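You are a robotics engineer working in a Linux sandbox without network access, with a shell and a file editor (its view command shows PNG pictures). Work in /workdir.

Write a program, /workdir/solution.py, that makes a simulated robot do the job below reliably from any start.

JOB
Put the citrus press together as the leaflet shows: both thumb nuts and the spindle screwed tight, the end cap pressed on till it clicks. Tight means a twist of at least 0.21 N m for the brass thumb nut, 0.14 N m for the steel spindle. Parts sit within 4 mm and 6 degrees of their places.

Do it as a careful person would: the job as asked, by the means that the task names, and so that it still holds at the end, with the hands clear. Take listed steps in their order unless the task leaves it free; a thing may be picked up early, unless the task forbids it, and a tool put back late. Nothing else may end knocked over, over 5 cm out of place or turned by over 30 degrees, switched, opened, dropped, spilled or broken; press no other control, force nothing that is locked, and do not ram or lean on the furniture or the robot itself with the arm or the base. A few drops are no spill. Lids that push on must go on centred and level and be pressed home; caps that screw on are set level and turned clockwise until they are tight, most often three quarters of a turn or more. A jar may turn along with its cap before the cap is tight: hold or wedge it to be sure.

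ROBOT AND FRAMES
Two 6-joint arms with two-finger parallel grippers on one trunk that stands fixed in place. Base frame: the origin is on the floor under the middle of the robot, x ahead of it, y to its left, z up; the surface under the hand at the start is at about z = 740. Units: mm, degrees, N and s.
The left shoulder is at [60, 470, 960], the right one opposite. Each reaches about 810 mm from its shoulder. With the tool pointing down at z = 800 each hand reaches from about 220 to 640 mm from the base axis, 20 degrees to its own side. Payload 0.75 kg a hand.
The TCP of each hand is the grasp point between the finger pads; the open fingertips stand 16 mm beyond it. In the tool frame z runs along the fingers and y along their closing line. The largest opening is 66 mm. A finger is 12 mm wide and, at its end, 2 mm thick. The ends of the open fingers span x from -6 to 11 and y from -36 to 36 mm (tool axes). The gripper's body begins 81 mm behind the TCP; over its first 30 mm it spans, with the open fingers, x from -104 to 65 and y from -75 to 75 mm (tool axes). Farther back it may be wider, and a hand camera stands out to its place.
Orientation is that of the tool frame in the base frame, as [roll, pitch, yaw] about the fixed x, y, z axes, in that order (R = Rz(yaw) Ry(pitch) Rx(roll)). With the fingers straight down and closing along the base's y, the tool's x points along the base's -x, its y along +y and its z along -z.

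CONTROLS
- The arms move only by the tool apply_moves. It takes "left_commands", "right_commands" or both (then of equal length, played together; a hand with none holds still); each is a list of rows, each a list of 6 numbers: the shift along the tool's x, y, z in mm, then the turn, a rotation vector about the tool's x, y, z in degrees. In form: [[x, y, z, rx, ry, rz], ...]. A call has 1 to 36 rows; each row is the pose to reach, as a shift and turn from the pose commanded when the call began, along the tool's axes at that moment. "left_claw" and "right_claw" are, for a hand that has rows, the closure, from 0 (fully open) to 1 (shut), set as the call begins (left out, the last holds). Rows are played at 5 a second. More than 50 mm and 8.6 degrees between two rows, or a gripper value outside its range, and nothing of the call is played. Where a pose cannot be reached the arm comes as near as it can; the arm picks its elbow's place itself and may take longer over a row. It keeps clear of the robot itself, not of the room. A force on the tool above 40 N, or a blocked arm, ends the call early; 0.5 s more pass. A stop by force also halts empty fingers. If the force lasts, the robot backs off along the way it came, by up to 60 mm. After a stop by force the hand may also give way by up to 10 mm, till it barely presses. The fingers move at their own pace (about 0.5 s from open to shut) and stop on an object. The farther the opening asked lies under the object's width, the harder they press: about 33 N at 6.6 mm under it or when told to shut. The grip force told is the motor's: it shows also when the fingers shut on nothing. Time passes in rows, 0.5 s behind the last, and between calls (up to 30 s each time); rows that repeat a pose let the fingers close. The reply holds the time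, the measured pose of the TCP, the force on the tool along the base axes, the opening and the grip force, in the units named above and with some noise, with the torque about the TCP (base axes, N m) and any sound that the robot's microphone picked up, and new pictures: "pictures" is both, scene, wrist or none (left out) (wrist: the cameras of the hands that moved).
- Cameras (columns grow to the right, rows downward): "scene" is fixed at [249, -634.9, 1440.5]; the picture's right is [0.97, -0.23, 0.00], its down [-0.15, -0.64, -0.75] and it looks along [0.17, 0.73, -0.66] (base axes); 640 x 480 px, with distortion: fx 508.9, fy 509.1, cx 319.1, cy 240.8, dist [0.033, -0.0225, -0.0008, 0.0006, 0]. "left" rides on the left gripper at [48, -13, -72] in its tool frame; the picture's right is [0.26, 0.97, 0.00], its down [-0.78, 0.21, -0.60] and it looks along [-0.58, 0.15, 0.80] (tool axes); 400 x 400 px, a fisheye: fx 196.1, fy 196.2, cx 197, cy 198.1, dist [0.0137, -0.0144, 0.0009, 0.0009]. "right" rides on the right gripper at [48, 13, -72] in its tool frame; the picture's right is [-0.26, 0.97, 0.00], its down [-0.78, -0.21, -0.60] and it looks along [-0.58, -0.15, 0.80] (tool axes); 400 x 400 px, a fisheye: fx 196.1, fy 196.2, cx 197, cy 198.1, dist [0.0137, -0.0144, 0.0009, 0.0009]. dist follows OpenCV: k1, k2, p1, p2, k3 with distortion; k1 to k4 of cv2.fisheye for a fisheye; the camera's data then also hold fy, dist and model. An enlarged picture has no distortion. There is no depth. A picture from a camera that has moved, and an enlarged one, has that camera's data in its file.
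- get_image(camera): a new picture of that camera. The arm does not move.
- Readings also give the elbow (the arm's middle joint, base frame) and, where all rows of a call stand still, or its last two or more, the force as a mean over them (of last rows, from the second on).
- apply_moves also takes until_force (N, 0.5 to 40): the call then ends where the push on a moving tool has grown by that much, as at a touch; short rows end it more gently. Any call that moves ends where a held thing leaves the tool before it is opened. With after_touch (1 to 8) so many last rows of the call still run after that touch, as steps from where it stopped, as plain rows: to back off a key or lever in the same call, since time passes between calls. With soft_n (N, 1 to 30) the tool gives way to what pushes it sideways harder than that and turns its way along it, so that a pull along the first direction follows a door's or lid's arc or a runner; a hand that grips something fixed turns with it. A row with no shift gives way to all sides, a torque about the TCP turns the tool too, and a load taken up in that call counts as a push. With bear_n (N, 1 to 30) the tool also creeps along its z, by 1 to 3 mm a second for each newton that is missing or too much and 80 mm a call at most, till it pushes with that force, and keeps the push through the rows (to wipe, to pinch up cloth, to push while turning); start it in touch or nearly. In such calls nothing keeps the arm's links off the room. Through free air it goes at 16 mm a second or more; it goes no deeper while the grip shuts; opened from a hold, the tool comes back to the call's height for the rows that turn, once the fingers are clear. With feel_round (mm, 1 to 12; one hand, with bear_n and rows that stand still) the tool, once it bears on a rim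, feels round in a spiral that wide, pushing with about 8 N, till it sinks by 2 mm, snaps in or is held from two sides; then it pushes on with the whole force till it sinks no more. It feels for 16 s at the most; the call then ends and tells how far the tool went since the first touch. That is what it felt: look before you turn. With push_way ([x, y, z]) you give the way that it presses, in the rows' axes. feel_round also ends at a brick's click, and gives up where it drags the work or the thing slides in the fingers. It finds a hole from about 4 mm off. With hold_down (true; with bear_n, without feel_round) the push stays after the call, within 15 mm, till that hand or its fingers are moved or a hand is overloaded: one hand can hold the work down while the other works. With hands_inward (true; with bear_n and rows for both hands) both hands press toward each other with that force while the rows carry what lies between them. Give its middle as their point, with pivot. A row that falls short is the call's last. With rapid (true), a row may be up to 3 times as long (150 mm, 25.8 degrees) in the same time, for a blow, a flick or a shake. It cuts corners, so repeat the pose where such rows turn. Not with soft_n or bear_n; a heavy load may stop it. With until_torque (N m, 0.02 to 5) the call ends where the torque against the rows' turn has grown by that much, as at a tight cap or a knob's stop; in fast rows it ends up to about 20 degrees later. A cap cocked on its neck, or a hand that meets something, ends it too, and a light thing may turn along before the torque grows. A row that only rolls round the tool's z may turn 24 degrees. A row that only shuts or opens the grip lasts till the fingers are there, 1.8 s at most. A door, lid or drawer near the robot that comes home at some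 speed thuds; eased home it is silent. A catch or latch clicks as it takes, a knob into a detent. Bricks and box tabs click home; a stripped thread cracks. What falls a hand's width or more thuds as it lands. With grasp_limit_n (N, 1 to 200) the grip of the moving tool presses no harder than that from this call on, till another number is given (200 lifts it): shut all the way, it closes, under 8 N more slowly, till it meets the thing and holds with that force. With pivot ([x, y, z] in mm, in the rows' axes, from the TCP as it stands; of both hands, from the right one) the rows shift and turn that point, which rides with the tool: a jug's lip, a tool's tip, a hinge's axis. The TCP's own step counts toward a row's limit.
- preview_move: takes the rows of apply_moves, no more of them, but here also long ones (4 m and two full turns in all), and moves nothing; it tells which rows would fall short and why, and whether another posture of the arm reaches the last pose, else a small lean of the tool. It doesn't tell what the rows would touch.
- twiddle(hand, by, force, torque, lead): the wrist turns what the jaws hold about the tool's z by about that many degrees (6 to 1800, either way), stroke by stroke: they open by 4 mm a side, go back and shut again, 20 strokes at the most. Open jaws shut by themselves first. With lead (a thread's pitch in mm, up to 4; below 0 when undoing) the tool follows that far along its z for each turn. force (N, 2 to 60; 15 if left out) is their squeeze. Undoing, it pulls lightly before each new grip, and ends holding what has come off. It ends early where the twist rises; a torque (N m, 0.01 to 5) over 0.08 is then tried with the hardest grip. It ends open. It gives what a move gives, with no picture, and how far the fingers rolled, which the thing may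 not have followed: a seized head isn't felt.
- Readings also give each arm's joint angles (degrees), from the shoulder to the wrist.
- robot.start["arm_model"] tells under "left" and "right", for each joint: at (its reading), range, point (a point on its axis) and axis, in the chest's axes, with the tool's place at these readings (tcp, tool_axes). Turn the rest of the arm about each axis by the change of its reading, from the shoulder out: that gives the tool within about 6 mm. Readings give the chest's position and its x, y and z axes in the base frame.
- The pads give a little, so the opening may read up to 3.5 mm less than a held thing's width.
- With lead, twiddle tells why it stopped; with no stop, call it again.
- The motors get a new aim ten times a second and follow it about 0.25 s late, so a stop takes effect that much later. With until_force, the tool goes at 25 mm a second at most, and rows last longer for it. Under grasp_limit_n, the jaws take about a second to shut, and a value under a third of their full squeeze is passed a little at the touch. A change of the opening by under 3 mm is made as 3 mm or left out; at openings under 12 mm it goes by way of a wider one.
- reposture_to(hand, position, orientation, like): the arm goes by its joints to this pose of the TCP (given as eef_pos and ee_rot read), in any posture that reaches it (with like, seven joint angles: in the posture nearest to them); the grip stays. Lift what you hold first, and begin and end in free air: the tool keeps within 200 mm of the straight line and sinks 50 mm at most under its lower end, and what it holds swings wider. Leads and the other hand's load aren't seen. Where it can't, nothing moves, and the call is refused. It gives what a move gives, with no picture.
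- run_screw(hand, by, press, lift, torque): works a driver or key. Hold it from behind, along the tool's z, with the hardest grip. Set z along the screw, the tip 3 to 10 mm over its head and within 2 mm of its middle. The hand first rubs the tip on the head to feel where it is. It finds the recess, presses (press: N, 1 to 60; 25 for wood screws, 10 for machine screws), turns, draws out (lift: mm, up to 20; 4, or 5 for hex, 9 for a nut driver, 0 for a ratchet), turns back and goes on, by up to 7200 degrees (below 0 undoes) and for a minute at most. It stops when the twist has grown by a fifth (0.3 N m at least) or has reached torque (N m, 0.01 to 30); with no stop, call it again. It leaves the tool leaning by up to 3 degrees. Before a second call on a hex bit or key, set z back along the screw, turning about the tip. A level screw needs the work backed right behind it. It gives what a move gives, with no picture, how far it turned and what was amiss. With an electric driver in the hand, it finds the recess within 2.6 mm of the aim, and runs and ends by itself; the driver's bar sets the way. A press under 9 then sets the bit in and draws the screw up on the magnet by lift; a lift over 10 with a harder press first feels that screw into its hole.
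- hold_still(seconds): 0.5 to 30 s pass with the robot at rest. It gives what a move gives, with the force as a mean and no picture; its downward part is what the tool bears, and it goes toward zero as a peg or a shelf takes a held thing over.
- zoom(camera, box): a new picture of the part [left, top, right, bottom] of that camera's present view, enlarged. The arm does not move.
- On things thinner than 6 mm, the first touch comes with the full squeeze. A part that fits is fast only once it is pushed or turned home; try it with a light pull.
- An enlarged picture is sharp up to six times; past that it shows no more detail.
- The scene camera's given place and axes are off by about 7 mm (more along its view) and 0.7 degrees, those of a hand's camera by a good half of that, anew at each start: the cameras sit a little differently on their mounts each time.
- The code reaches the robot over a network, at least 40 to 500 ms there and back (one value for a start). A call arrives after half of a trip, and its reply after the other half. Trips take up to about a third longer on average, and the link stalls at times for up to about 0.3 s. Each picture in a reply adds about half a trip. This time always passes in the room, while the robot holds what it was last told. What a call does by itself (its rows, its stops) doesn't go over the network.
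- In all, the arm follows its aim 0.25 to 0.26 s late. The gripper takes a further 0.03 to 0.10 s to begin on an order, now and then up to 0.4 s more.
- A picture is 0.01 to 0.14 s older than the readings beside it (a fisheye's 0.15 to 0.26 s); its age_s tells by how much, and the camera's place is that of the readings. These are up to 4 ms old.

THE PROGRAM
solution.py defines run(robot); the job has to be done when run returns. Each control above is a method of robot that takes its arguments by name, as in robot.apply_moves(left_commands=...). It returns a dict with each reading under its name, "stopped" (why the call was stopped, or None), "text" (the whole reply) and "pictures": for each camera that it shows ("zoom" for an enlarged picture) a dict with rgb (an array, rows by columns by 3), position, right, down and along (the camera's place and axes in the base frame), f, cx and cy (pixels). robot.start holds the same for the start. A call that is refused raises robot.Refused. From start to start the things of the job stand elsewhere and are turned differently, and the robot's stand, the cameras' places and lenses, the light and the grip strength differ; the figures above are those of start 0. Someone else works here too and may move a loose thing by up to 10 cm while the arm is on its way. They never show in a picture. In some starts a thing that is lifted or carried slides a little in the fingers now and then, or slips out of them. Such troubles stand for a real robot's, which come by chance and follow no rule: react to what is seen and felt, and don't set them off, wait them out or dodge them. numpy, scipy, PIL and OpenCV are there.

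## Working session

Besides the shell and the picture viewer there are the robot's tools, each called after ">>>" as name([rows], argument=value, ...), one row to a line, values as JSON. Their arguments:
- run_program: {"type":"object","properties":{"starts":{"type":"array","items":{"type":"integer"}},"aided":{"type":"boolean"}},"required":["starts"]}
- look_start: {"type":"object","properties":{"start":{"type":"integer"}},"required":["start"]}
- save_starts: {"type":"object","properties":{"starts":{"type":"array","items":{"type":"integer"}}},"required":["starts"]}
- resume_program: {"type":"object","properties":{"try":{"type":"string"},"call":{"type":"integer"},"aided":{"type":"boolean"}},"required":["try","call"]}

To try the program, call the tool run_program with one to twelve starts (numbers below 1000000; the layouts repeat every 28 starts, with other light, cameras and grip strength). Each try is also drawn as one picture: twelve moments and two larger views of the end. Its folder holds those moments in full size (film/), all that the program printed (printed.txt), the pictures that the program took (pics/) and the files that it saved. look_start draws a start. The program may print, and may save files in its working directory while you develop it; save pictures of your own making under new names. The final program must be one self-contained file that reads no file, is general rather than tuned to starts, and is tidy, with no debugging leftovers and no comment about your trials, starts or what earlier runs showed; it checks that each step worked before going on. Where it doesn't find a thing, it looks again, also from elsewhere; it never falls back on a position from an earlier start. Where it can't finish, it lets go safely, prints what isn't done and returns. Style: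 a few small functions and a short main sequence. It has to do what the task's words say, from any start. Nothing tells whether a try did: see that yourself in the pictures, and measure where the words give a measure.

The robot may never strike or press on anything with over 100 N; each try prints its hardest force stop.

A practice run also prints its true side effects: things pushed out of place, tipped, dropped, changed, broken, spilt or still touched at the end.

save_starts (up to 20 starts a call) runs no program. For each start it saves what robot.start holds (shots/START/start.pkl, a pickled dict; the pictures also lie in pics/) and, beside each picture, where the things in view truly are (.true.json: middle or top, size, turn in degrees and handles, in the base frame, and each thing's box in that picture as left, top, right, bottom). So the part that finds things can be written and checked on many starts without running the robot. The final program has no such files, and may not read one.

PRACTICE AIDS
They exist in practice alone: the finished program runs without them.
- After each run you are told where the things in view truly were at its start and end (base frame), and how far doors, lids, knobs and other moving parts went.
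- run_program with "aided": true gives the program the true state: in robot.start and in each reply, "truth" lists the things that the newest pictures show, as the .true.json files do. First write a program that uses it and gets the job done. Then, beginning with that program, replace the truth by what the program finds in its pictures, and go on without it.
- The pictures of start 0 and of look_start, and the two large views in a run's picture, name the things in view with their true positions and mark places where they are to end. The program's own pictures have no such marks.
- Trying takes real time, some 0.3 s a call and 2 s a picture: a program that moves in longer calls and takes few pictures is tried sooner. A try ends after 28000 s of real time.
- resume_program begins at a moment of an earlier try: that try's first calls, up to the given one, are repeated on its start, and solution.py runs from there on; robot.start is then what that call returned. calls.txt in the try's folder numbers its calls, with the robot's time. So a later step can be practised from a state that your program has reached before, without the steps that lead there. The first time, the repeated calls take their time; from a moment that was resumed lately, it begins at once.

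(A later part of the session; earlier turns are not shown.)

```bash
cd /workdir; cat src/g_arm.py src/h_search.py src/i_world.py src/j_ways.py
```

```text
# ---------------------------------------------------------------- the arms

STANCE_DOUBT = spread(1.1, 0.2)
SAG = 0.135  # a joint hangs this far below its command for each N m,
DRAG, DRAG_UNDER_LOAD = 0.1, 0.09  # and trails it by this much, and so much more for each N m


def read_pose(reply, name):
    turn = Rotation.from_euler("xyz", reply[name + "_ee_rot"], degrees=True).as_rotvec()
    return pose(reply[name + "_eef_pos"], np.degrees(turn))


class Arm:
    """One arm. Its pose and joints are the true ones, as far as these are known."""

    def __init__(self, world, name):
        self.world, self.name, self.side = world, name, SIDES[name]
        belief, start = world.belief, world.robot.start
        self.signs = np.array([-self.side, 1, 1, -self.side, 1, -self.side])
        self.offsets = belief.define(JointErrors(), spread(3, 3))
        self.give = belief.define(JointErrors(), spread((0, 0.08, 0.08), 0))
        self.given_mount = inv(read_pose(start, name)) @ camera_pose(start["pictures"][name])
        self.mount = belief.define(Node(self.given_mount), spread(3, 0.4))
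        self.wood = wood_tint([start["pictures"][name]["rgb"]])
        self.stances, self.held = [], None
        self.read(start)
        self.lags, self.unsure = np.zeros((2, 6)), True
        self.command = self.commands_for(self.joints).mean(0)

    @property
    def other(self):
        return next(arm for arm in self.world.arms if arm is not self)

    @property
    def pose(self):
        return self.stances[-1].pose

    @property
    def joints(self):
        return self.stances[-1].joints

    @property
    def reading(self):
        return self.stances[-1].reading

    def slopes(self):
        return self.stances[-1].slopes()

    def read(self, reply):
        self.gap = reply[self.name + "_finger_gap"]
        self.stand(np.delete(reply[self.name + "_joint angles"], 2) * self.signs, read_pose(reply, self.name))

    def stand(self, reading, read):
        """Starts a new stance where the tool has moved. Its error is like the last one's if that is near."""
        J = jacobian(self.side, reading) * np.repeat([1, 3], 3)[:, None]
        miss = twist(tool_at(self.side, reading), read) * np.repeat([1, 3], 3)
        reading = reading + np.linalg.solve(J.T @ J + 0.5 * np.eye(6), J.T @ miss)
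        change = abs(reading - self.reading).max() if self.stances else np.inf
        if change > 0.02:
            kept, stance = np.exp(-change / 25), Stance(self, reading)
            slopes = {last: kept * np.eye(6) for last in self.stances[-1:]}
            for last in slopes:
                stance.correct(kept * twist(np.eye(4), last.local))
            self.stances.append(self.world.belief.define(stance, (1 - kept ** 2) * STANCE_DOUBT, slopes))
            for old in self.stances[:-1]:
                if not old.looked or old in self.stances[:-10]:
                    self.stances.remove(old)
                    self.world.belief.forget(old)

    def commands_for(self, q):
        """The commands that should bring the joints to q from above and from below."""
        weight = weight_on_joints(q)
        drag = np.outer((-1, 1), DRAG + DRAG_UNDER_LOAD * abs(weight))
        return q - self.offsets.value - (self.give.value + SAG) * weight + drag + self.lags

    def act(self, control, command=None, **arguments):
        """Calls a control that leaves this command standing; without one it has to be guessed."""
        reply = self.world.call(control, **arguments)
        if command is None or reply["stopped"]:
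            self.unsure, command = True, self.commands_for(self.joints).mean(0)
        self.command = command
        return reply

    def play(self, commands, **options):
        """Plays commanded joint angles as rows."""
        start, rows = tool_at(self.side, self.command), []
        for k, q in enumerate(commands, 1):
            rows.append(twist(start, tool_at(self.side, q)).tolist())
            if k == len(commands) or len(rows) == 36 or norm(rows[-1][3:]) > 110:
                if self.act("apply_moves", q, **{self.name + "_commands": rows}, **options)["stopped"]:
                    raise Trouble(f"the {self.name} arm ran into something")
                start, rows = tool_at(self.side, q), []

    def follow(self, path, touching=False):
        """Moves through these joint angles. In free air it learns from what it falls short."""
        low, high = self.commands_for(self.joints)
        rising, commands = ramp(self.command, low, np.maximum(high, low + 0.05)), []
        for before, q in itertools.pairwise([self.joints] + path):
            low, high = self.commands_for(q)
            rising = np.clip(rising + 12 * (q - before) / np.maximum(high - low, 0.2), 0, 1)
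            commands.append(low + rising * (high - low))
        if self.held:
            sliding = spread((0.3, 0.05, 0.3), (0.1, 0.7, 0.1)) * min(len(path), 16)
            self.world.belief.loosen(self.held, about_point(sliding, inv(self.held.local) @ PAD))
        self.play(commands + commands[-1:])
        if abs(path[-1] - self.joints).max() > 20:
            self.act("hold_still", seconds=0.5)
            raise Trouble(f"the {self.name} arm went another way")
        if not touching:
            self.lags = np.clip(self.lags + 0.25 * (path[-1] - self.joints) * [rising < 0.03, rising > 0.97], -0.6, 0.6)

    def go(self, *poses, step=20, touching=False):
        """Moves the tool in straight lines through these poses."""
        path = [self.joints]
        for T in poses:
            leg = straight(self.side, path[-1], T @ inv(self.stances[-1].local), step)
            if leg is None:
                raise Trouble(f"the {self.name} arm cannot go there in a straight line")
            path += leg
        self.follow(path[1:], touching)

    def make_sure(self):
        """In free air: sets a command that was only guessed."""
        if self.unsure:
            T, like = tool_at(self.side, self.command), np.insert(self.command * self.signs, 2, 0)
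            turn = Rotation.from_matrix(T[:3, :3]).as_euler("xyz", degrees=True)
            with contextlib.suppress(Trouble):
                self.act("reposture_to", self.command, hand=self.name, position=T[:3, 3].tolist(),
                         orientation=turn.tolist(), like=like.tolist())
                self.unsure = False

    def open(self, gap):
        self.play([self.command] * 3, **{self.name + "_claw": 1 - min(gap, OPEN) / OPEN})

    def zoom(self, points):
        """A view of these points; None if they lie outside the camera's picture."""
        whole = self.world.robot.start["pictures"][self.name]
        size = np.array(np.shape(whole["rgb"])[1::-1])
        pixels = whole_view_pixels(whole, carry(inv(Camera(self).pose), points))
        low, high = np.clip(pixels.min(0), 0, size), np.clip(pixels.max(0), 0, size)
        if min(high - low) < 8:
            return None
        half = size * np.clip(max((high - low) / size), 1 / 6, 0.6) / 2
        middle = np.clip((low + high) / 2, half + 10, size - half - 10)
        reply = self.world.robot.zoom(camera=self.name, box=[int(v) for v in (*(middle - half), *(middle + half))])
        picture = reply["pictures"]["zoom"]
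        self.stand(self.reading, camera_pose(picture) @ inv(self.given_mount))
        return View(picture, self)


# ---------------------------------------------------------------- searching the table

CELL = 3.0
WHOLE_TABLE = np.array([[200.0, -560.0], [800.0, 560.0]])


def colour_map(outlooks, colour, area, height):
    """Seen from above: how much each cell of the area has that colour at that height."""
    size, total = np.ceil(np.ptp(area, axis=0) / CELL).astype(int)[::-1], np.float32([0, 0.1])
    cells = np.array([[0, CELL, area[0, 0]], [CELL, 0, area[0, 1]], [0, 0, TABLE + height], [0, 0, 1]])
    for view, weight in outlooks.items():
        lens = np.array([[view.focal, 0, view.centre[0], 0], [0, view.focal, view.centre[1], 0], [0, 0, 2, 0]])
        total = total + cv2.warpPerspective(np.dstack([view.colour(colour) * weight, weight]),
                                            lens @ inv(view.camera.pose) @ cells, size,
                                            flags=cv2.INTER_LINEAR | cv2.WARP_INVERSE_MAP)
    return total[..., 0] / total[..., 1]


def footprint(kind, T):
    """A filter that answers to the part's outline from above and against what lies round it."""
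    spots = np.round(carry(T, kind.skin)[:, :2] / CELL).astype(int)
    half = abs(spots).max() + 4
    inside = np.zeros((2 * half + 1, 2 * half + 1), np.float32)
    inside[tuple((spots + half).T)] = 1
    inside = cv2.morphologyEx(inside, cv2.MORPH_CLOSE, None)
    around = cv2.dilate(inside, None, iterations=3) - cv2.dilate(inside, None)
    return inside / inside.sum() - around / around.sum()


def yaws_of(kind, rest):
    return np.arange(0, kind.symmetry or (1 if abs(rest[2, 2]) > 0.99 else 360), 12 if kind.symmetry else 20)


def colour_hints(kind, rest, outlooks, area):
    """Likely places of a part by its colour alone: (strength, x and y, yaw)."""
    top = min(carry(rest, kind.solids[0].skin(10))[:, 2].max(), 60)
    evidence = colour_map(outlooks, kind.colour, area, top if kind.symmetry else 0.75 * top)
    if not kind.symmetry:
        wide = cv2.morphologyEx(cv2.morphologyEx(evidence, cv2.MORPH_CLOSE, np.ones((5, 5))), cv2.MORPH_OPEN, np.ones((25, 25)))
        evidence = np.maximum(evidence - cv2.dilate(wide, np.ones((5, 5))), 0)
    yaws = yaws_of(kind, rest)
    answers = np.array([cv2.filter2D(evidence, -1, footprint(kind, about("z", yaw) @ rest)) for yaw in yaws])
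    merit, hints = answers.max(0).ravel(), []
    places = grid(*[np.arange(n) for n in evidence.shape]) * CELL + area[0]
    while len(hints) < 4 + 2 * kind.count and merit.max() > max([0.06] + [0.3 * hint[0] for hint in hints]):
        k = merit.argmax()
        hints.append((merit[k], places[k], yaws[answers.reshape(len(yaws), -1)[:, k].argmax()]))
        merit[norm(places - places[k], axis=1) < 12 + kind.radius / 2] = 0
    return hints


def edge_vote(kind, T, views, others, lifts=(0,)):
    """Shifts a part about T to where the views show most of its edges: (merit, pose)."""
    steps = np.arange(-1, 1.01, 1.5 / (9 + kind.radius / 6)) * (9 + kind.radius / 6)
    offsets, middle = grid(steps, steps, lifts), carry(T, kind.bounds.middle)
    total, count = np.zeros((len(steps), len(steps), len(lifts))), 30
    for view in views:
        back = inv(view.camera.pose)
        edges = view.edges_of(kind, back @ T, others, gap=4 + kind.radius / 12)
        if len(edges):
            pixels, normals = view.trace(back @ T, edges)
            slid = view.project(carry(back, middle + offsets)) - view.project(carry(back, middle))
            votes = view.edginess(pixels + slid[:, None], normals).sum(1).reshape(total.shape)
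            total += (votes + maximum_filter(votes, (3, 3, 1))) / 2
            count += len(edges)
    return total.max() / count, shift(*offsets[total.argmax()]) @ T


def best_views(views, point, count):
    """Those views that show a point most directly and from nearest."""
    def rank(view):
        way = point - view.camera.pose[:3, 3]
        return norm(way) * (1 + angle(way, -UP) / 60) * (1 + 3 * ramp(view.off_middle(point), 0.35, 0.7))

    return sorted((view for view in views if view.off_middle(point) < 0.7 and view.visible(point[None], [])[0]), key=rank)[:count]


def clearance(points, kind, T):
    """How far points of the table are, at least, from the outline of a part at T."""
    return Hull(carry(T, kind.skin[::2])[:, :2]).beyond(points).max(-1)


def vote_round(kind, rest, place, yaw, views, others, odd):
    """The best (merit, pose) near a hint, over the turns of the part and, if odd, over its heights."""
    def vote(place, yaw, lifts=(0,)):
        return (*edge_vote(kind, shift(*place, TABLE) @ about("z", yaw) @ rest, views, others, lifts), yaw)

    yaws = yaw + np.arange(0, kind.symmetry, 90) if kind.symmetry else yaws_of(kind, rest)
    if any(other.kind is RACK and clearance(place, RACK, other.pose) < 0 for other in others):
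        best = max((vote(place, yaw, np.arange(5, 36, 2.5) if len(yaws) == 1 else (35,)) for yaw in yaws), key=first)
    else:
        best = max((vote(place, yaw) for yaw in yaws), key=first)
        if odd and len(yaws) == 1:
            best = max((best[0] + 0.04, *best[1:]), vote(place, yaw, np.arange(5, 21, 2.5)), key=first)
    for step in (6, 3, 1.5) if len(yaws) > 1 else ():
        place, lift = carry(best[1], kind.bounds.middle)[:2], (best[1][2, 3] - rest[2, 3] - TABLE,)
        best = max(best, vote(place, best[2] - step, lift), vote(place, best[2] + step, lift), key=first)
    return best[:2]


def right_way_round(T, views):
    """The spindle's pose T, or its reverse if the darker end is not the threaded one."""
    lead = 0
    for view in views:
        ends = [view.project(carry(inv(view.camera.pose) @ T, grid((-2, 0, 2), (-2, 0, 2), range(z, z + 16, 2))))
                for z in (6, 48)]
        if view.shows(np.array(ends)).all():
            thread, stub = (view.image[tuple(pixels.astype(int).T[::-1])].mean() for pixels in ends)
            lead += np.log(stub / thread)
    return T if lead >= 0 else T @ shift(z=70.5) @ about("x", 180)


def candidates(kinds, views, area, others, odd=False):
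    """Where the views may show such parts: (merit, kind, pose), best first; a sure one has a merit
    over 1.2. With odd they may also have fallen over or lie on something."""
    solid = [other for other in others if other.kind is not RACK]
    outlooks, found = {view: view.uncovered(solid) for view in views}, []
    for kind in kinds:
        for rest in kind.rests()[:None if odd else 1]:
            for strength, place, yaw in colour_hints(kind, rest, outlooks, area):
                near = best_views(views, np.r_[place, TABLE + 20], 5)
                around = [other for other in others if norm(other.middle[:2] - place) < 120 + other.kind.bounds.radius]
                merit, T = vote_round(kind, rest, place, yaw, near, around, odd)
                if merit > 0.15:
                    T = right_way_round(T, near[:3]) if kind is SPINDLE and T[2, 2] < 0.5 else T
                    fits = [fit(view, kind, inv(view.camera.pose) @ T, spread(2, 1), around) for view in near[:4]]
                    share = np.mean([seen.found for seen in fits if seen] or [0])
                    found.append((merit + share + 0.25 * min(strength, 0.6) - 0.05 * (T[2, 2] < -0.9), kind, T))
    return sorted(found, key=first, reverse=True)


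def clashes(kind, T, others):
    """Whether a part at T would be partly inside one of the others."""
    def sunk(kind, T, other, other_T):
        return other.holds(carry(inv(other_T) @ T, kind.skin)).mean()

    return any(sunk(kind, T, other.kind, other.pose) > 0.15 or sunk(other.kind, other.pose, kind, T) > 0.15
               or norm(other.middle - carry(T, kind.bounds.middle)) < 14 for other in others)


# ---------------------------------------------------------------- looking

BALL = np.vstack([np.eye(3), -np.eye(3), unit(grid(*[[-1.0, 1.0]] * 3))])


class World:
    """The robot, the things on the table, and what is known of both."""

    def __init__(self, robot):
        self.robot, self.belief, self.things, self.base = robot, Belief(), [], None
        self.table = self.belief.define(Node(shift(z=TABLE)), spread((0, 0, 0.2), (0.02, 0.02, 0)))
        self.arms = [Arm(self, name) for name in SIDES]

    def call(self, control, **arguments):
        try:
            reply = getattr(self.robot, control)(**arguments)
        except self.robot.Refused as refusal:
            raise Trouble(f"{control} was refused: {refusal}") from refusal
        for arm in self.arms:
            arm.read(reply)
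        return reply

    def settle(self, thing, T, mm=2.0, degrees=2.0):
        """Notes that a thing lies at about T: flat on the table, if T has it touch the table."""
        thing.parent, thing.local = self.table, shift(z=-TABLE) @ T
        flat = abs(carry(T, thing.kind.skin)[:, 2].min() - TABLE) < 1
        noise = spread((mm, mm, 0.1), (0.1, 0.1, degrees)) if flat else spread(mm, 2 * degrees)
        self.belief.define(thing, about_point(noise, inv(T) @ shift(*carry(T, thing.kind.bounds.middle))))
        if thing not in self.things:
            self.things.append(thing)

    def refine(self, view, thing, least=0.45, tries=2):
        """Corrects the belief by the thing's edges in this view. Tells whether they were found;
        None if too little of it shows to tell."""
        expected, slopes = relative(view.camera, thing)
        others = [other for other in self.things if other is not thing]
        seen = fit(view, thing.kind, expected, 2 * self.belief.doubt(slopes) + spread(0.3, 0.3), others, tries)
        if seen is None:
            return None
        if seen.found < least or seen.surprise > 5:
            return False
        self.belief.measure(view.camera, thing, seen.pose, seen.weight, seen.pull)
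        return True

    def examine(self, arm, centre, radius):
        """Looks at a spot and refines all that shows there: {thing: whether it was found}."""
        view = arm.zoom(centre + radius * BALL)
        near = [thing for thing in self.things
                if thing.kind.bounds.beyond(carry(inv(thing.pose), centre)).max() < 1.3 * radius]
        return {thing: self.refine(view, thing) for thing in near} if view else {}


# ---------------------------------------------------------------- ways through the room

MARGINS = [1, 1, 5, 5, 5, 4, 15, 15, 10, 3]  # for the arm's pieces, and for what it holds
MIDDLE = np.array([520.0, 20.0, 830.0])
POSTS = {"left": (330, 370, 1070), "right": (330, -210, 1070)}


class Room:
    """What one arm has to keep clear of just now; or with some things supposed at other poses, or gone."""

    def __init__(self, arm, supposed=()):
        self.arm = arm
        poses = {**{thing: thing.pose for thing in arm.world.things if thing is not arm.held}, **dict(supposed)}
        things = [(thing.kind, T) for thing, T in poses.items() if T is not None]
        self.clouds = [(carry(T, kind.skin), 0) for kind, T in things]
        self.clouds += [(carry(T, solid.skin(5)), 5) for kind, T in things if kind is BASE for solid in BASE.solids[1:]]
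        self.clouds += [(carry(T, hull.skin), 25) for T, hull in arm_pieces(-arm.side, arm.other.joints, OPEN)]
        self.middles = np.array([(cloud.min(0) + cloud.max(0)) / 2 for cloud, _ in self.clouds])
        self.radii = np.array([norm(np.ptp(cloud, axis=0)) / 2 + berth for cloud, berth in self.clouds])
        self.leaflet = max([680] + [thing.middle[0] + thing.kind.radius + 10 for thing in arm.world.things])

    def gaps(self, q, opening):
        """What is left, beyond the margins, between each piece of the arm and all that is near it."""
        pieces, held, gaps = arm_pieces(self.arm.side, q, opening), self.arm.held, []
        pieces += [(pieces[0][0] @ held.local, held.kind.bounds)] if held else []
        for (T, hull), margin in zip(pieces, MARGINS):
            corners, back = carry(T, hull.corners), inv(T)
            heights = corners[:, 2] - TABLE
            found = [heights.min(), self.leaflet - (corners[:, 0] - 0.45 * heights).max(),
                     PLATFORM.beyond(corners).max(1).min()]
            apart = norm(self.middles - carry(T, hull.middle), axis=1) - self.radii - hull.radius
            for cloud, berth in itertools.compress(self.clouds, apart < 30):
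                found.append(hull.beyond(carry(back, cloud)).max(1).min() - berth)
            gaps += [gap - margin for gap in found]
        return np.array(gaps)


def routes(start, end):
    """Ever more roundabout ways between two sets of joint angles."""
    yield [start, end]
    chance = np.random.default_rng(0)
    for lift in (10, 20, 35):
        raised = [q - [0, min(lift, q[1] + 90), 0, 0, 0, 0] for q in (start, end)]
        yield from ([start, *via, end] for via in (raised[:1], raised[1:], raised))
    for _ in range(30):
        via = (start + end) / 2 + chance.uniform(-1, 1, 6) * [35, 25, 25, 50, 40, 50] - [0, 20, 0, 0, 0, 0]
        yield [start, np.clip(via, JOINT_RANGE[0] + 15, JOINT_RANGE[1] - 15), end]


def travel(arm, goal):
    """Takes the arm through free air to these joint angles."""
    if abs(goal - arm.joints).max() < 2:
        return
    room = Room(arm)
    at_ends = min(room.gaps(q, arm.gap).min() for q in (arm.joints, goal))
    for least in (min(20, at_ends - 2), min(5, at_ends - 2)):
        for route in routes(arm.joints, goal):
            path = sweep(arm.side, route)
            if all(room.gaps(q, arm.gap).min() >= least for q in path):
                arm.follow(path)
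                return arm.make_sure()
    raise Trouble(f"no free way for the {arm.name} arm")


def facing(arm, place, target, spins=(0, 180)):
    """The easiest joint angles that turn the camera on the target, with the hand at place."""
    poses = [pointing(place, target, spin) @ about("y", 18) for spin in spins]
    return max((q for T in poses for q in postures(arm.side, T)), key=lambda q: min(ease(q), 35) - 0.1 * norm(q[3:]))


def stand_by(arm):
    """Takes the arm to its post, from where it watches the press."""
    base = arm.world.base
    travel(arm, facing(arm, POSTS[arm.name], base.middle + 20 * UP if base else MIDDLE))
```

```bash
cd /workdir; cat src/k_survey.py src/l_grasps.py src/m_skills.py src/n_tow.py
```

```text
# ---------------------------------------------------------------- getting to know the table

# Where the left hand looks from; the right hand's places are their mirror images.
OUTLOOKS = [((380, 120, 1090), -20, 5), ((540, 110, 1070), -35, 25), ((570, 330, 1090), -10, 15), ((340, 330, 1120), 0, 0)]
BASE_LOOKS = [((330, 130, 1070), 80), ((380, 260, 1050), 170), ((450, 300, 1060), -70)]
TILE = 200


def tiles(arm, area):
    """Views of those squares of the area that lie well before the arm's camera."""
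    counts = np.ceil(np.ptp(area, axis=0) / TILE).astype(int)
    half, views = np.ptp(area, axis=0) / counts / 2, []
    eye, ahead = Camera(arm).pose[:3, 3], Camera(arm).pose[:3, 2] + arm.pose[:3, 2]
    for middle in grid(*[np.linspace(a + h, b - h, n) for (a, b), h, n in zip(area.T, half, counts)], [TABLE]):
        if angle(middle - eye, ahead) < 40 and norm(middle - eye) < 580:
            views.append(arm.zoom(middle + grid(*[(-h - 15, h + 15) for h in half], (0, 50))))
    return [view for view in views if view]


def lock_on(arm):
    """Finds the base with a camera whose own pose is still off by some degrees, and ties the two together."""
    world = arm.world
    for _, _, T in candidates([BASE], tiles(arm, WHOLE_TABLE), WHOLE_TABLE, [])[:3]:
        view = arm.zoom(carry(T, 1.1 * np.vstack(BASE.outlines)))
        expected = view and inv(view.camera.pose) @ T
        seen = view and fit(view, BASE, expected, about_point(spread(12, 4), inv(expected)) + spread(4, 2), [], 30)
        if seen and seen.found > 0.66 and seen.count > 250:
            if world.base is None:
                world.base = Thing(BASE)
                world.settle(world.base, T, 30, 10)
            half_turn = about("z", 180 * (world.base.pose[:3, 0] @ T[:3, 0] < 0))
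            weight = transfer(half_turn) @ seen.weight @ transfer(half_turn)
            world.belief.measure(view.camera, world.base, seen.pose @ half_turn, weight)
            return True
    return False


def calibrate(arm):
    """Looks at the base from all round, which shows how far the arm's joints are off."""
    world, mirror = arm.world, np.array([1, arm.side, 1])
    locked, unused = lock_on(arm), []
    for place, spin in BASE_LOOKS:
        travel(arm, facing(arm, place * mirror, world.base.middle if world.base else MIDDLE, [spin * arm.side]))
        locked = locked or lock_on(arm)
        if locked:
            view = arm.zoom(world.base.middle + 130 * BALL)
            unused += [] if world.refine(view, world.base, 0.64, 20) else [view]
    if not locked or sum(not world.refine(view, world.base, 0.6, 20) for view in unused) > 1:
        raise Trouble("the base was not found")


def overview(arm):
    """Views of the arm's side of the table from above."""
    views = []
    for place, yaw, tilt in OUTLOOKS:
        travel(arm, postures(arm.side, leaning(np.multiply(place, [1, arm.side, 1]), yaw * arm.side, tilt))[0])
        arm.world.refine(arm.zoom(arm.world.base.middle + 130 * BALL), arm.world.base, 0.6, 4)
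        views += tiles(arm, WHOLE_TABLE)
    arm.wood = wood_tint([view.image for view in views])
    stand_by(arm)
    return views


def missing(world):
    kinds = [thing.kind for thing in world.things]
    return [kind for kind in LOOSE for _ in range(kind.count - kinds.count(kind))]


def search(world, views, area):
    """Adds to the known things those missing ones that the views show in the area."""
    for odd, enough in ((False, 1.25), (True, 1.05), (True, 0.95)):
        for merit, kind, T in candidates(dict.fromkeys(missing(world)), views, area, world.things, odd):
            if merit > enough and kind in missing(world) and not clashes(kind, T, world.things):
                thing = Thing(kind)
                world.settle(thing, T)
                for view in best_views(views, thing.middle, 3):
                    world.refine(view, thing)


def survey(world):
    for arm in world.arms:
        arm.follow(sweep(arm.side, [arm.joints, arm.joints - [0, 12, 0, 0, 0, 0]]))
    for arm in world.arms:
        stand_by(arm)
    views = []
    for arm in world.arms:
        calibrate(arm)
        views += overview(arm)
    search(world, views, WHOLE_TABLE)
    world.tabletop = Hull(np.vstack([carry(thing.pose, thing.kind.skin)[:, :2] for thing in world.things]))


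# ---------------------------------------------------------------- choosing a grasp

# A way to hold a part: its width there, how far down the fingers may reach, the tilts of the
# tool in order of preference, and how far from the middle.
Grip = namedtuple("Grip", "width low tilts off", defaults=[0])
GRIPS = {DISH: [Grip(58, 6.5, (0, 25, 35, 45))], BEAKER: [Grip(56, 46, (0, 25, 35, 50))],
         SLEEVE: [Grip(22, 60, (0, 35, 55, 62))], CONE: [Grip(58, 21, (0, 25, 35, 45))],
         BRACKET: [Grip(58, 1.5, (0,)), Grip(58, 1.5, (25, 33), 35), Grip(58, 1.5, (25, 33), 48)],
         SIEVE: [Grip(54, 8.5, (0, 25, 35, 45))], REAMER: [Grip(36, 7.5, (0, 25, 35, 45))],
         SPRING: [Grip(19.6, 36, (0, 35, 55))], PLATE: [Grip(56, 1.5, (0, 25))], BRIDGE: [Grip(30, 2.5, (0, 25))],
         NUT: [Grip(29.4, 6, (0, 25, 38))], SPINDLE: [Grip(26, 29, (0, 25, 40, 55, 90, 125))],
         WHEEL: [Grip(54.8, 2, (0, 25, 35))], CAP: [Grip(20, 2.5, (0, 25, 35, 50))],
         BASE: [Grip(12, 45, (50, 60, 72))]}
HOVER = 90

Visit = namedtuple("Visit", "cost frame above")
Move = namedtuple("Move", "cost thing arm hold pick place")


class Hold:
    """The tool's pose on a part."""

    def __init__(self, grip, tilt, spin):
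        T = leaning((-grip.off, 0, 0), 0, tilt, spin) @ inv(PAD if tilt else shift(z=PAD[2, 3]))
        tip = finger(1, grip.width).corners[:4]
        self.pose = shift(z=grip.low - carry(T, tip)[:, 2].min()) @ T
        self.width, self.opening, self.tilt = grip.width, np.clip(grip.width + 16, 36, OPEN), tilt
        self.cost = min(tilt, 60) / 30 + grip.off / 50


HOLDS = {kind: [Hold(grip, tilt, spin) for grip in grips for tilt in grip.tilts for spin in (0, 180) if tilt or not spin]
         for kind, grips in GRIPS.items()}


def turns_of(kind, T):
    """The frames that leave a part at T as it is."""
    start = 0 if kind.symmetry else heading(UP @ T[:3, :3] + [1e-3, 0, 0])
    return [T @ about("z", start + turn) for turn in range(0, 360, kind.symmetry or 15)]


def best_visit(room, frames, hold, rise):
    """Of the part's frames, the one on which the hand can best come straight down by rise."""
    side, options, best = room.arm.side, [], None
    for frame in frames:
        T = frame @ hold.pose
        for q in postures(side, T) if T[2, 2] < -0.3 else ():
            path = ease(q) > 0 and straight(side, q, shift(z=rise) @ T, 25)
            worst = min(map(ease, [q] + path)) if path else 0
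            if worst > 4:
                options.append((2 * ramp(worst, 30, 0) ** 2 + norm(q[3:]) / 300 + 3 * abs(T[2, 1]), frame, [q] + path))
    for cost, frame, path in sorted(options, key=first):
        if best and cost > best.cost:
            break
        crowding = 0
        for q in path:
            gaps = room.gaps(q, hold.opening)
            crowding = max(crowding, (ramp(gaps, 12, 0) ** 2).sum() + 100 * (gaps.min() < 0))
            if crowding > 100:
                break
        if crowding < 100 and (best is None or cost + crowding / 2 < best.cost):
            best = Visit(cost + crowding / 2, frame, path[-1])
    return best


def visits(thing, T, rise=HOVER, most_tilt=180):
    """For a thing supposed at T: a function that gives an arm's best visit with a hold, or None."""
    room, frames = functools.cache(lambda arm: Room(arm, {thing: T})), turns_of(thing.kind, T)
    return functools.cache(lambda arm, hold: hold.tilt <= most_tilt and best_visit(room(arm), frames, hold, rise))


def best_move(world, thing, picks, places):
    moves = [Move(hold.cost + pick.cost + place.cost, thing, arm, hold, pick, place)
             for arm in world.arms for hold in HOLDS[thing.kind]
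             if (place := places(arm, hold)) and (pick := picks(arm, hold))]
    return min(moves, key=lambda move: move.cost, default=None)


def spots(world, thing):
    """Free poses for a thing on the table, the handiest first."""
    kind, places = thing.kind, grid(np.arange(240, 640, 15.0), np.arange(-450, 450, 15.0))
    free = np.min([clearance(places, other.kind, other.pose) - 15 * (other.kind is BASE)
                   for other in world.things if other is not thing], 0) - kind.radius
    reaches = [norm(places - shoulder(side)[:2], axis=1) for side in (1, np.sign(thing.middle[1] + 1e-6))]
    merit = ramp(free, 0, 60) - sum(ramp(far, 480, 780) ** 2 + ramp(far, 330, 200) for far in reaches)
    merit[(free < 12) | (world.tabletop.beyond(places).max(1) > -kind.radius)] = -np.inf
    while np.isfinite(merit.max()):
        place = places[merit.argmax()]
        merit[norm(places - place, axis=1) < 40] = -np.inf
        yaws = heading(place - shoulder(1)[:2]) + np.array([180, 135, -135, 90, -90, 45, -45, 0])
        for yaw in yaws[:8 if kind is SPINDLE else 4 if kind.symmetry else 1]:
            yield shift(*place, TABLE) @ about("z", yaw) @ kind.rests()[kind is SPINDLE]


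def next_move(world, things, goal, rise, most_tilt):
    """The move that takes one of the things to goal; else one to a spot from where it can get there.
    Tells which of the two it is."""
    ends = [(thing, visits(thing, thing.pose), visits(thing, goal, rise, most_tilt)) for thing in things]
    direct = [move for end in ends if (move := best_move(world, *end))]
    if direct:
        return min(direct, key=lambda move: move.cost), True
    relays = []
    for thing, here, there in ends:
        for spot in itertools.islice(spots(world, thing), 30 * (len(relays) < 3)):
            between = visits(thing, spot)
            second = best_move(world, thing, between, there)
            if move := second and best_move(world, thing, here, between):
                relays.append((move.cost + second.cost, move))
                if len(relays) == 3:
                    break
    if not relays:
        raise Trouble(f"the {things[0].kind.name} cannot be got to its place")
    return min(relays, key=first)[1], False


# ---------------------------------------------------------------- taking and putting down

def raised(T, by):
    return shift(z=by) @ T


def steer(arm, T, within=1.0, step=20):
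    """Brings the tool to T, with a few corrections if need be."""
    for _ in range(5):
        miss = twist(arm.pose, T)
        if norm(miss[:3]) < within and norm(miss[3:]) < within:
            return
        arm.go(T, step=step)


def confirm(arm, thing):
    if not arm.world.examine(arm, thing.middle, thing.kind.bounds.radius + 8).get(thing):
        raise Trouble(f"the {thing.kind.name} is not where it was")


def shut(arm, thing, hold):
    arm.play([arm.command] * 4, **{arm.name + "_claw": 1})
    if not -5 < arm.gap - hold.width < 2:
        raise Trouble(f"the fingers shut to {arm.gap} mm on the {thing.kind.name}")


def grasp(arm, thing, hold, aim):
    """Shuts the fingers on a thing, which centres it between them. Aim is the tool's intended pose on it."""
    off = twist(thing.pose @ aim, arm.pose) * [1, 0, 1, 0, 1, 0]
    shut(arm, thing, hold)
    arm.held, thing.parent, thing.local = thing, arm, inv(moved(aim, off))
    arm.world.belief.define(thing, about_point(spread((1, 0.3, 1), (1, 4, 1)), aim @ PAD))


def approach(arm, thing, hold, visit):
    """Brings the open fingers down round a thing. Gives the tool's intended pose on it."""
    aim = inv(thing.pose) @ visit.frame @ hold.pose
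    travel(arm, visit.above)
    arm.open(hold.opening)
    confirm(arm, thing)
    clear = carry(thing.pose, thing.kind.skin)[:, 2].max() + 26 - (thing.pose @ aim)[2, 3]
    arm.go(raised(thing.pose @ aim, clear))
    confirm(arm, thing)
    steer(arm, raised(thing.pose @ aim, clear), 2)
    steer(arm, thing.pose @ aim, 1.2, step=8)
    return aim


def pick(move):
    arm, thing = move.arm, move.thing
    grasp(arm, thing, move.hold, approach(arm, thing, move.hold, move.pick))
    arm.go(raised(arm.pose, 15), step=6)
    arm.go(raised(arm.pose, HOVER - 15))
    confirm(arm, thing)


def tool_for(arm, goal):
    """The tool pose that puts the held thing at goal, turned about its axis as it is now."""
    turn, symmetry = heading((inv(goal) @ arm.held.pose)[:2, 0]), arm.held.kind.symmetry
    return goal @ about("z", round(turn / symmetry) * symmetry if symmetry else turn) @ inv(arm.held.local)


def offset(thing, goal):
    """How far the thing's underside is from goal: sideways at the worst end, in height, and its tilt."""
    T, reach = inv(goal) @ thing.pose, COLUMN * bool(thing.kind.symmetry)
    ends = carry(T, [(x * np.sign(T[0, 0]), 0, 0) for x in (-reach, reach)]) - [(-reach, 0, 0), (reach, 0, 0)]
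    return norm(ends[:, :2], axis=1).max(), ends[:, 2].max(), angle(T[:3, 2], UP)


def watch(arm, goal):
    """Looks with both cameras at where the held thing and its goal meet."""
    world, thing = arm.world, arm.held
    ends, radius = ((-COLUMN, COLUMN), 32) if thing.kind.symmetry else ((0,), max(thing.kind.radius + 10, 30))
    found = [world.examine(each, carry(thing.pose, (x, 0, 5)), radius).get(thing)
             for each in (arm.other, arm) for x in ends]
    if not any(found):
        raise Trouble(f"the {thing.kind.name} is not in the hand")


def align(arm, goal, within):
    for _ in range(6):
        sideways, height, tilt = offset(arm.held, goal)
        if sideways < within and abs(height) < 2 and tilt < 1:
            return
        arm.go(tool_for(arm, goal), step=12)


def back_off(arm, opening, rise):
    """Opens the fingers and takes them straight up."""
    arm.held = None
    arm.open(opening)
    arm.go(raised(arm.pose, min(25, rise)), step=8)
    arm.go(raised(arm.pose, rise - 25))


def set_down(move):
    """Carries the thing to its spot on the table."""
    arm, thing, spot = move.arm, move.thing, move.place.frame
    pick(move)
    travel(arm, move.place.above)
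    arm.go(tool_for(arm, raised(spot, 12)))
    confirm(arm, thing)
    steer(arm, tool_for(arm, raised(spot, 6)), 1.5, step=8)
    arm.go(tool_for(arm, raised(spot, -3)), step=3, touching=True)
    arm.world.settle(thing, spot, 3, 3)
    back_off(arm, move.hold.opening, HOVER)
    confirm(arm, thing)


# ---------------------------------------------------------------- bringing the base within reach
# The nuts and the spindle are turned with the left hand upright over them. Where the base stands
# too far off for that, the hand pulls it nearer by one column, and it trails behind.

STATION = np.array([380.0, 90.0])
STRIDE = 10


def within_reach(T, spare=0):
    far = norm(carry(T, grid((-COLUMN, 0, COLUMN), [0], [0]))[:, :2] - shoulder(1)[:2], axis=1)
    return (far + spare < [535, 510, 535]).all()


def trailed(T, x, way):
    """The base's pose after a short pull on the column at x."""
    turn = np.degrees(x * way @ T[:3, 1] / (COLUMN ** 2 + 100 ** 2))
    return shift(*way) @ T @ shift(x) @ about("z", turn) @ shift(-x)


class Pull:
    """A straight pull on one column that brings the base within reach."""

    def __init__(self, world, x, way):
        self.world, self.x, self.way, self.trail = world, x, way, [world.base.pose]
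        while not within_reach(self.trail[-1], 12) and len(self.trail) < 45:
            self.trail.append(trailed(self.trail[-1], x, STRIDE * way))
        self.outlines = [Hull(carry(T, BASE.outlines[0])[:, :2]) for T in self.trail]
        self.hand, self.hold, self.visit = [], None, None

    def nearest(self, thing, T):
        """How near the base comes to a thing at T, less what is allowed for its straying."""
        points = carry(T, thing.kind.skin[::3])[:, :2]
        gaps = [outline.beyond(points).max(1).min() for outline in self.outlines]
        return min(gap - min(10 + k, 22, gaps[0] - 3 + k / 2) for k, gap in enumerate(gaps))

    def cost(self):
        hit = [thing.kind for thing in self.world.things if thing.kind is not BASE and self.nearest(thing, thing.pose) < 0]
        overhang = self.world.tabletop.beyond(self.outlines[-1].corners).max()
        if RACK in hit or overhang > 25 or not within_reach(self.trail[-1]):
            return np.inf
        return len(hit) + len(self.trail) / 20 + norm(self.trail[-1][:2, 3] - STATION) / 120

    def find_grasp(self):
        """Chooses how the left hand takes the column, were the loose things out of the way."""
        arm, base = self.world.arms[0], self.world.base
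        room = Room(arm, {thing: None for thing in self.world.things if thing.kind not in (BASE, RACK)})
        frames = [base.pose @ shift(self.x) @ about("z", turn) for turn in range(0, 360, 15)]
        frames = [frame for frame in frames if angle(frame[:3, 0], -self.way) < 50]
        options = [(visit.cost + hold.cost, hold, visit) for hold in HOLDS[BASE]
                   if (visit := best_visit(room, frames, hold, TIP - 15))]
        for _, self.hold, self.visit in sorted(options, key=first):
            T = self.visit.frame @ self.hold.pose
            down = straight(1, self.visit.above, T)
            along = down and straight(1, down[-1], shift(*self.way * STRIDE * len(self.trail)) @ T)
            if along:
                self.hand = down[-6:] + along
                return True
        return False

    def blocked_by(self, thing, T):
        room = Room(self.world.arms[0], {**dict.fromkeys(self.world.things), thing: T})
        return self.nearest(thing, T) < 0 or any(room.gaps(q, self.hold.opening).min(initial=9) < 3 for q in self.hand)


def choose_pull(world):
    home = heading(shoulder(1) - world.base.middle)
    pulls = [Pull(world, x, about("z", home + turn)[:3, 0]) for x in (-COLUMN, COLUMN) for turn in range(-45, 61, 15)]
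    for cost, pull in sorted(((pull.cost(), pull) for pull in pulls), key=first):
        if cost < np.inf and pull.find_grasp():
            return pull
    raise Trouble("the base cannot be pulled within reach")


def set_aside(world, things, pull):
    """Takes one of these things out of the way of a pull."""
    for thing in sorted(things, key=lambda thing: -thing.middle[2]):
        here = visits(thing, thing.pose)
        free = (spot for spot in spots(world, thing) if not pull.blocked_by(thing, spot))
        for spot in itertools.islice(free, 12):
            if move := best_move(world, thing, here, visits(thing, spot)):
                return set_down(move)
    raise Trouble("the way of the base cannot be cleared")


def tow(pull):
    """Pulls the base some way, and looks where it has got to."""
    world = pull.world
    arm, base, T = world.arms[0], world.base, world.base.pose
    approach(arm, base, pull.hold, pull.visit)
    shut(arm, base, pull.hold)
    start = arm.pose
    try:
        arm.go(shift(*pull.way * (STRIDE * min(len(pull.trail) - 1, 13) + 8)) @ start, step=8, touching=True)
        arm.go(arm.pose, touching=True)
    finally:
        for _ in range(10):
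            T = trailed(T, pull.x, (arm.pose - start)[:3, 3] * [0.1, 0.1, 0])
        world.settle(base, T, 5, 8)
    back_off(arm, pull.hold.opening, TIP - 15)
    stand_by(arm)
    if not world.refine(arm.zoom(base.middle + 150 * BALL), base, 0.62, 30):
        world.settle(base, T, 30, 20)
        lock_on(arm)


def bring_base_near(world):
    for _ in range(16):
        if within_reach(world.base.pose):
            return
        pull = choose_pull(world)
        blockers = [thing for thing in world.things if thing.kind not in (BASE, RACK) and pull.blocked_by(thing, thing.pose)]
        if blockers:
            set_aside(world, blockers, pull)
        else:
            tow(pull)
    raise Trouble("the base did not come within reach")
```

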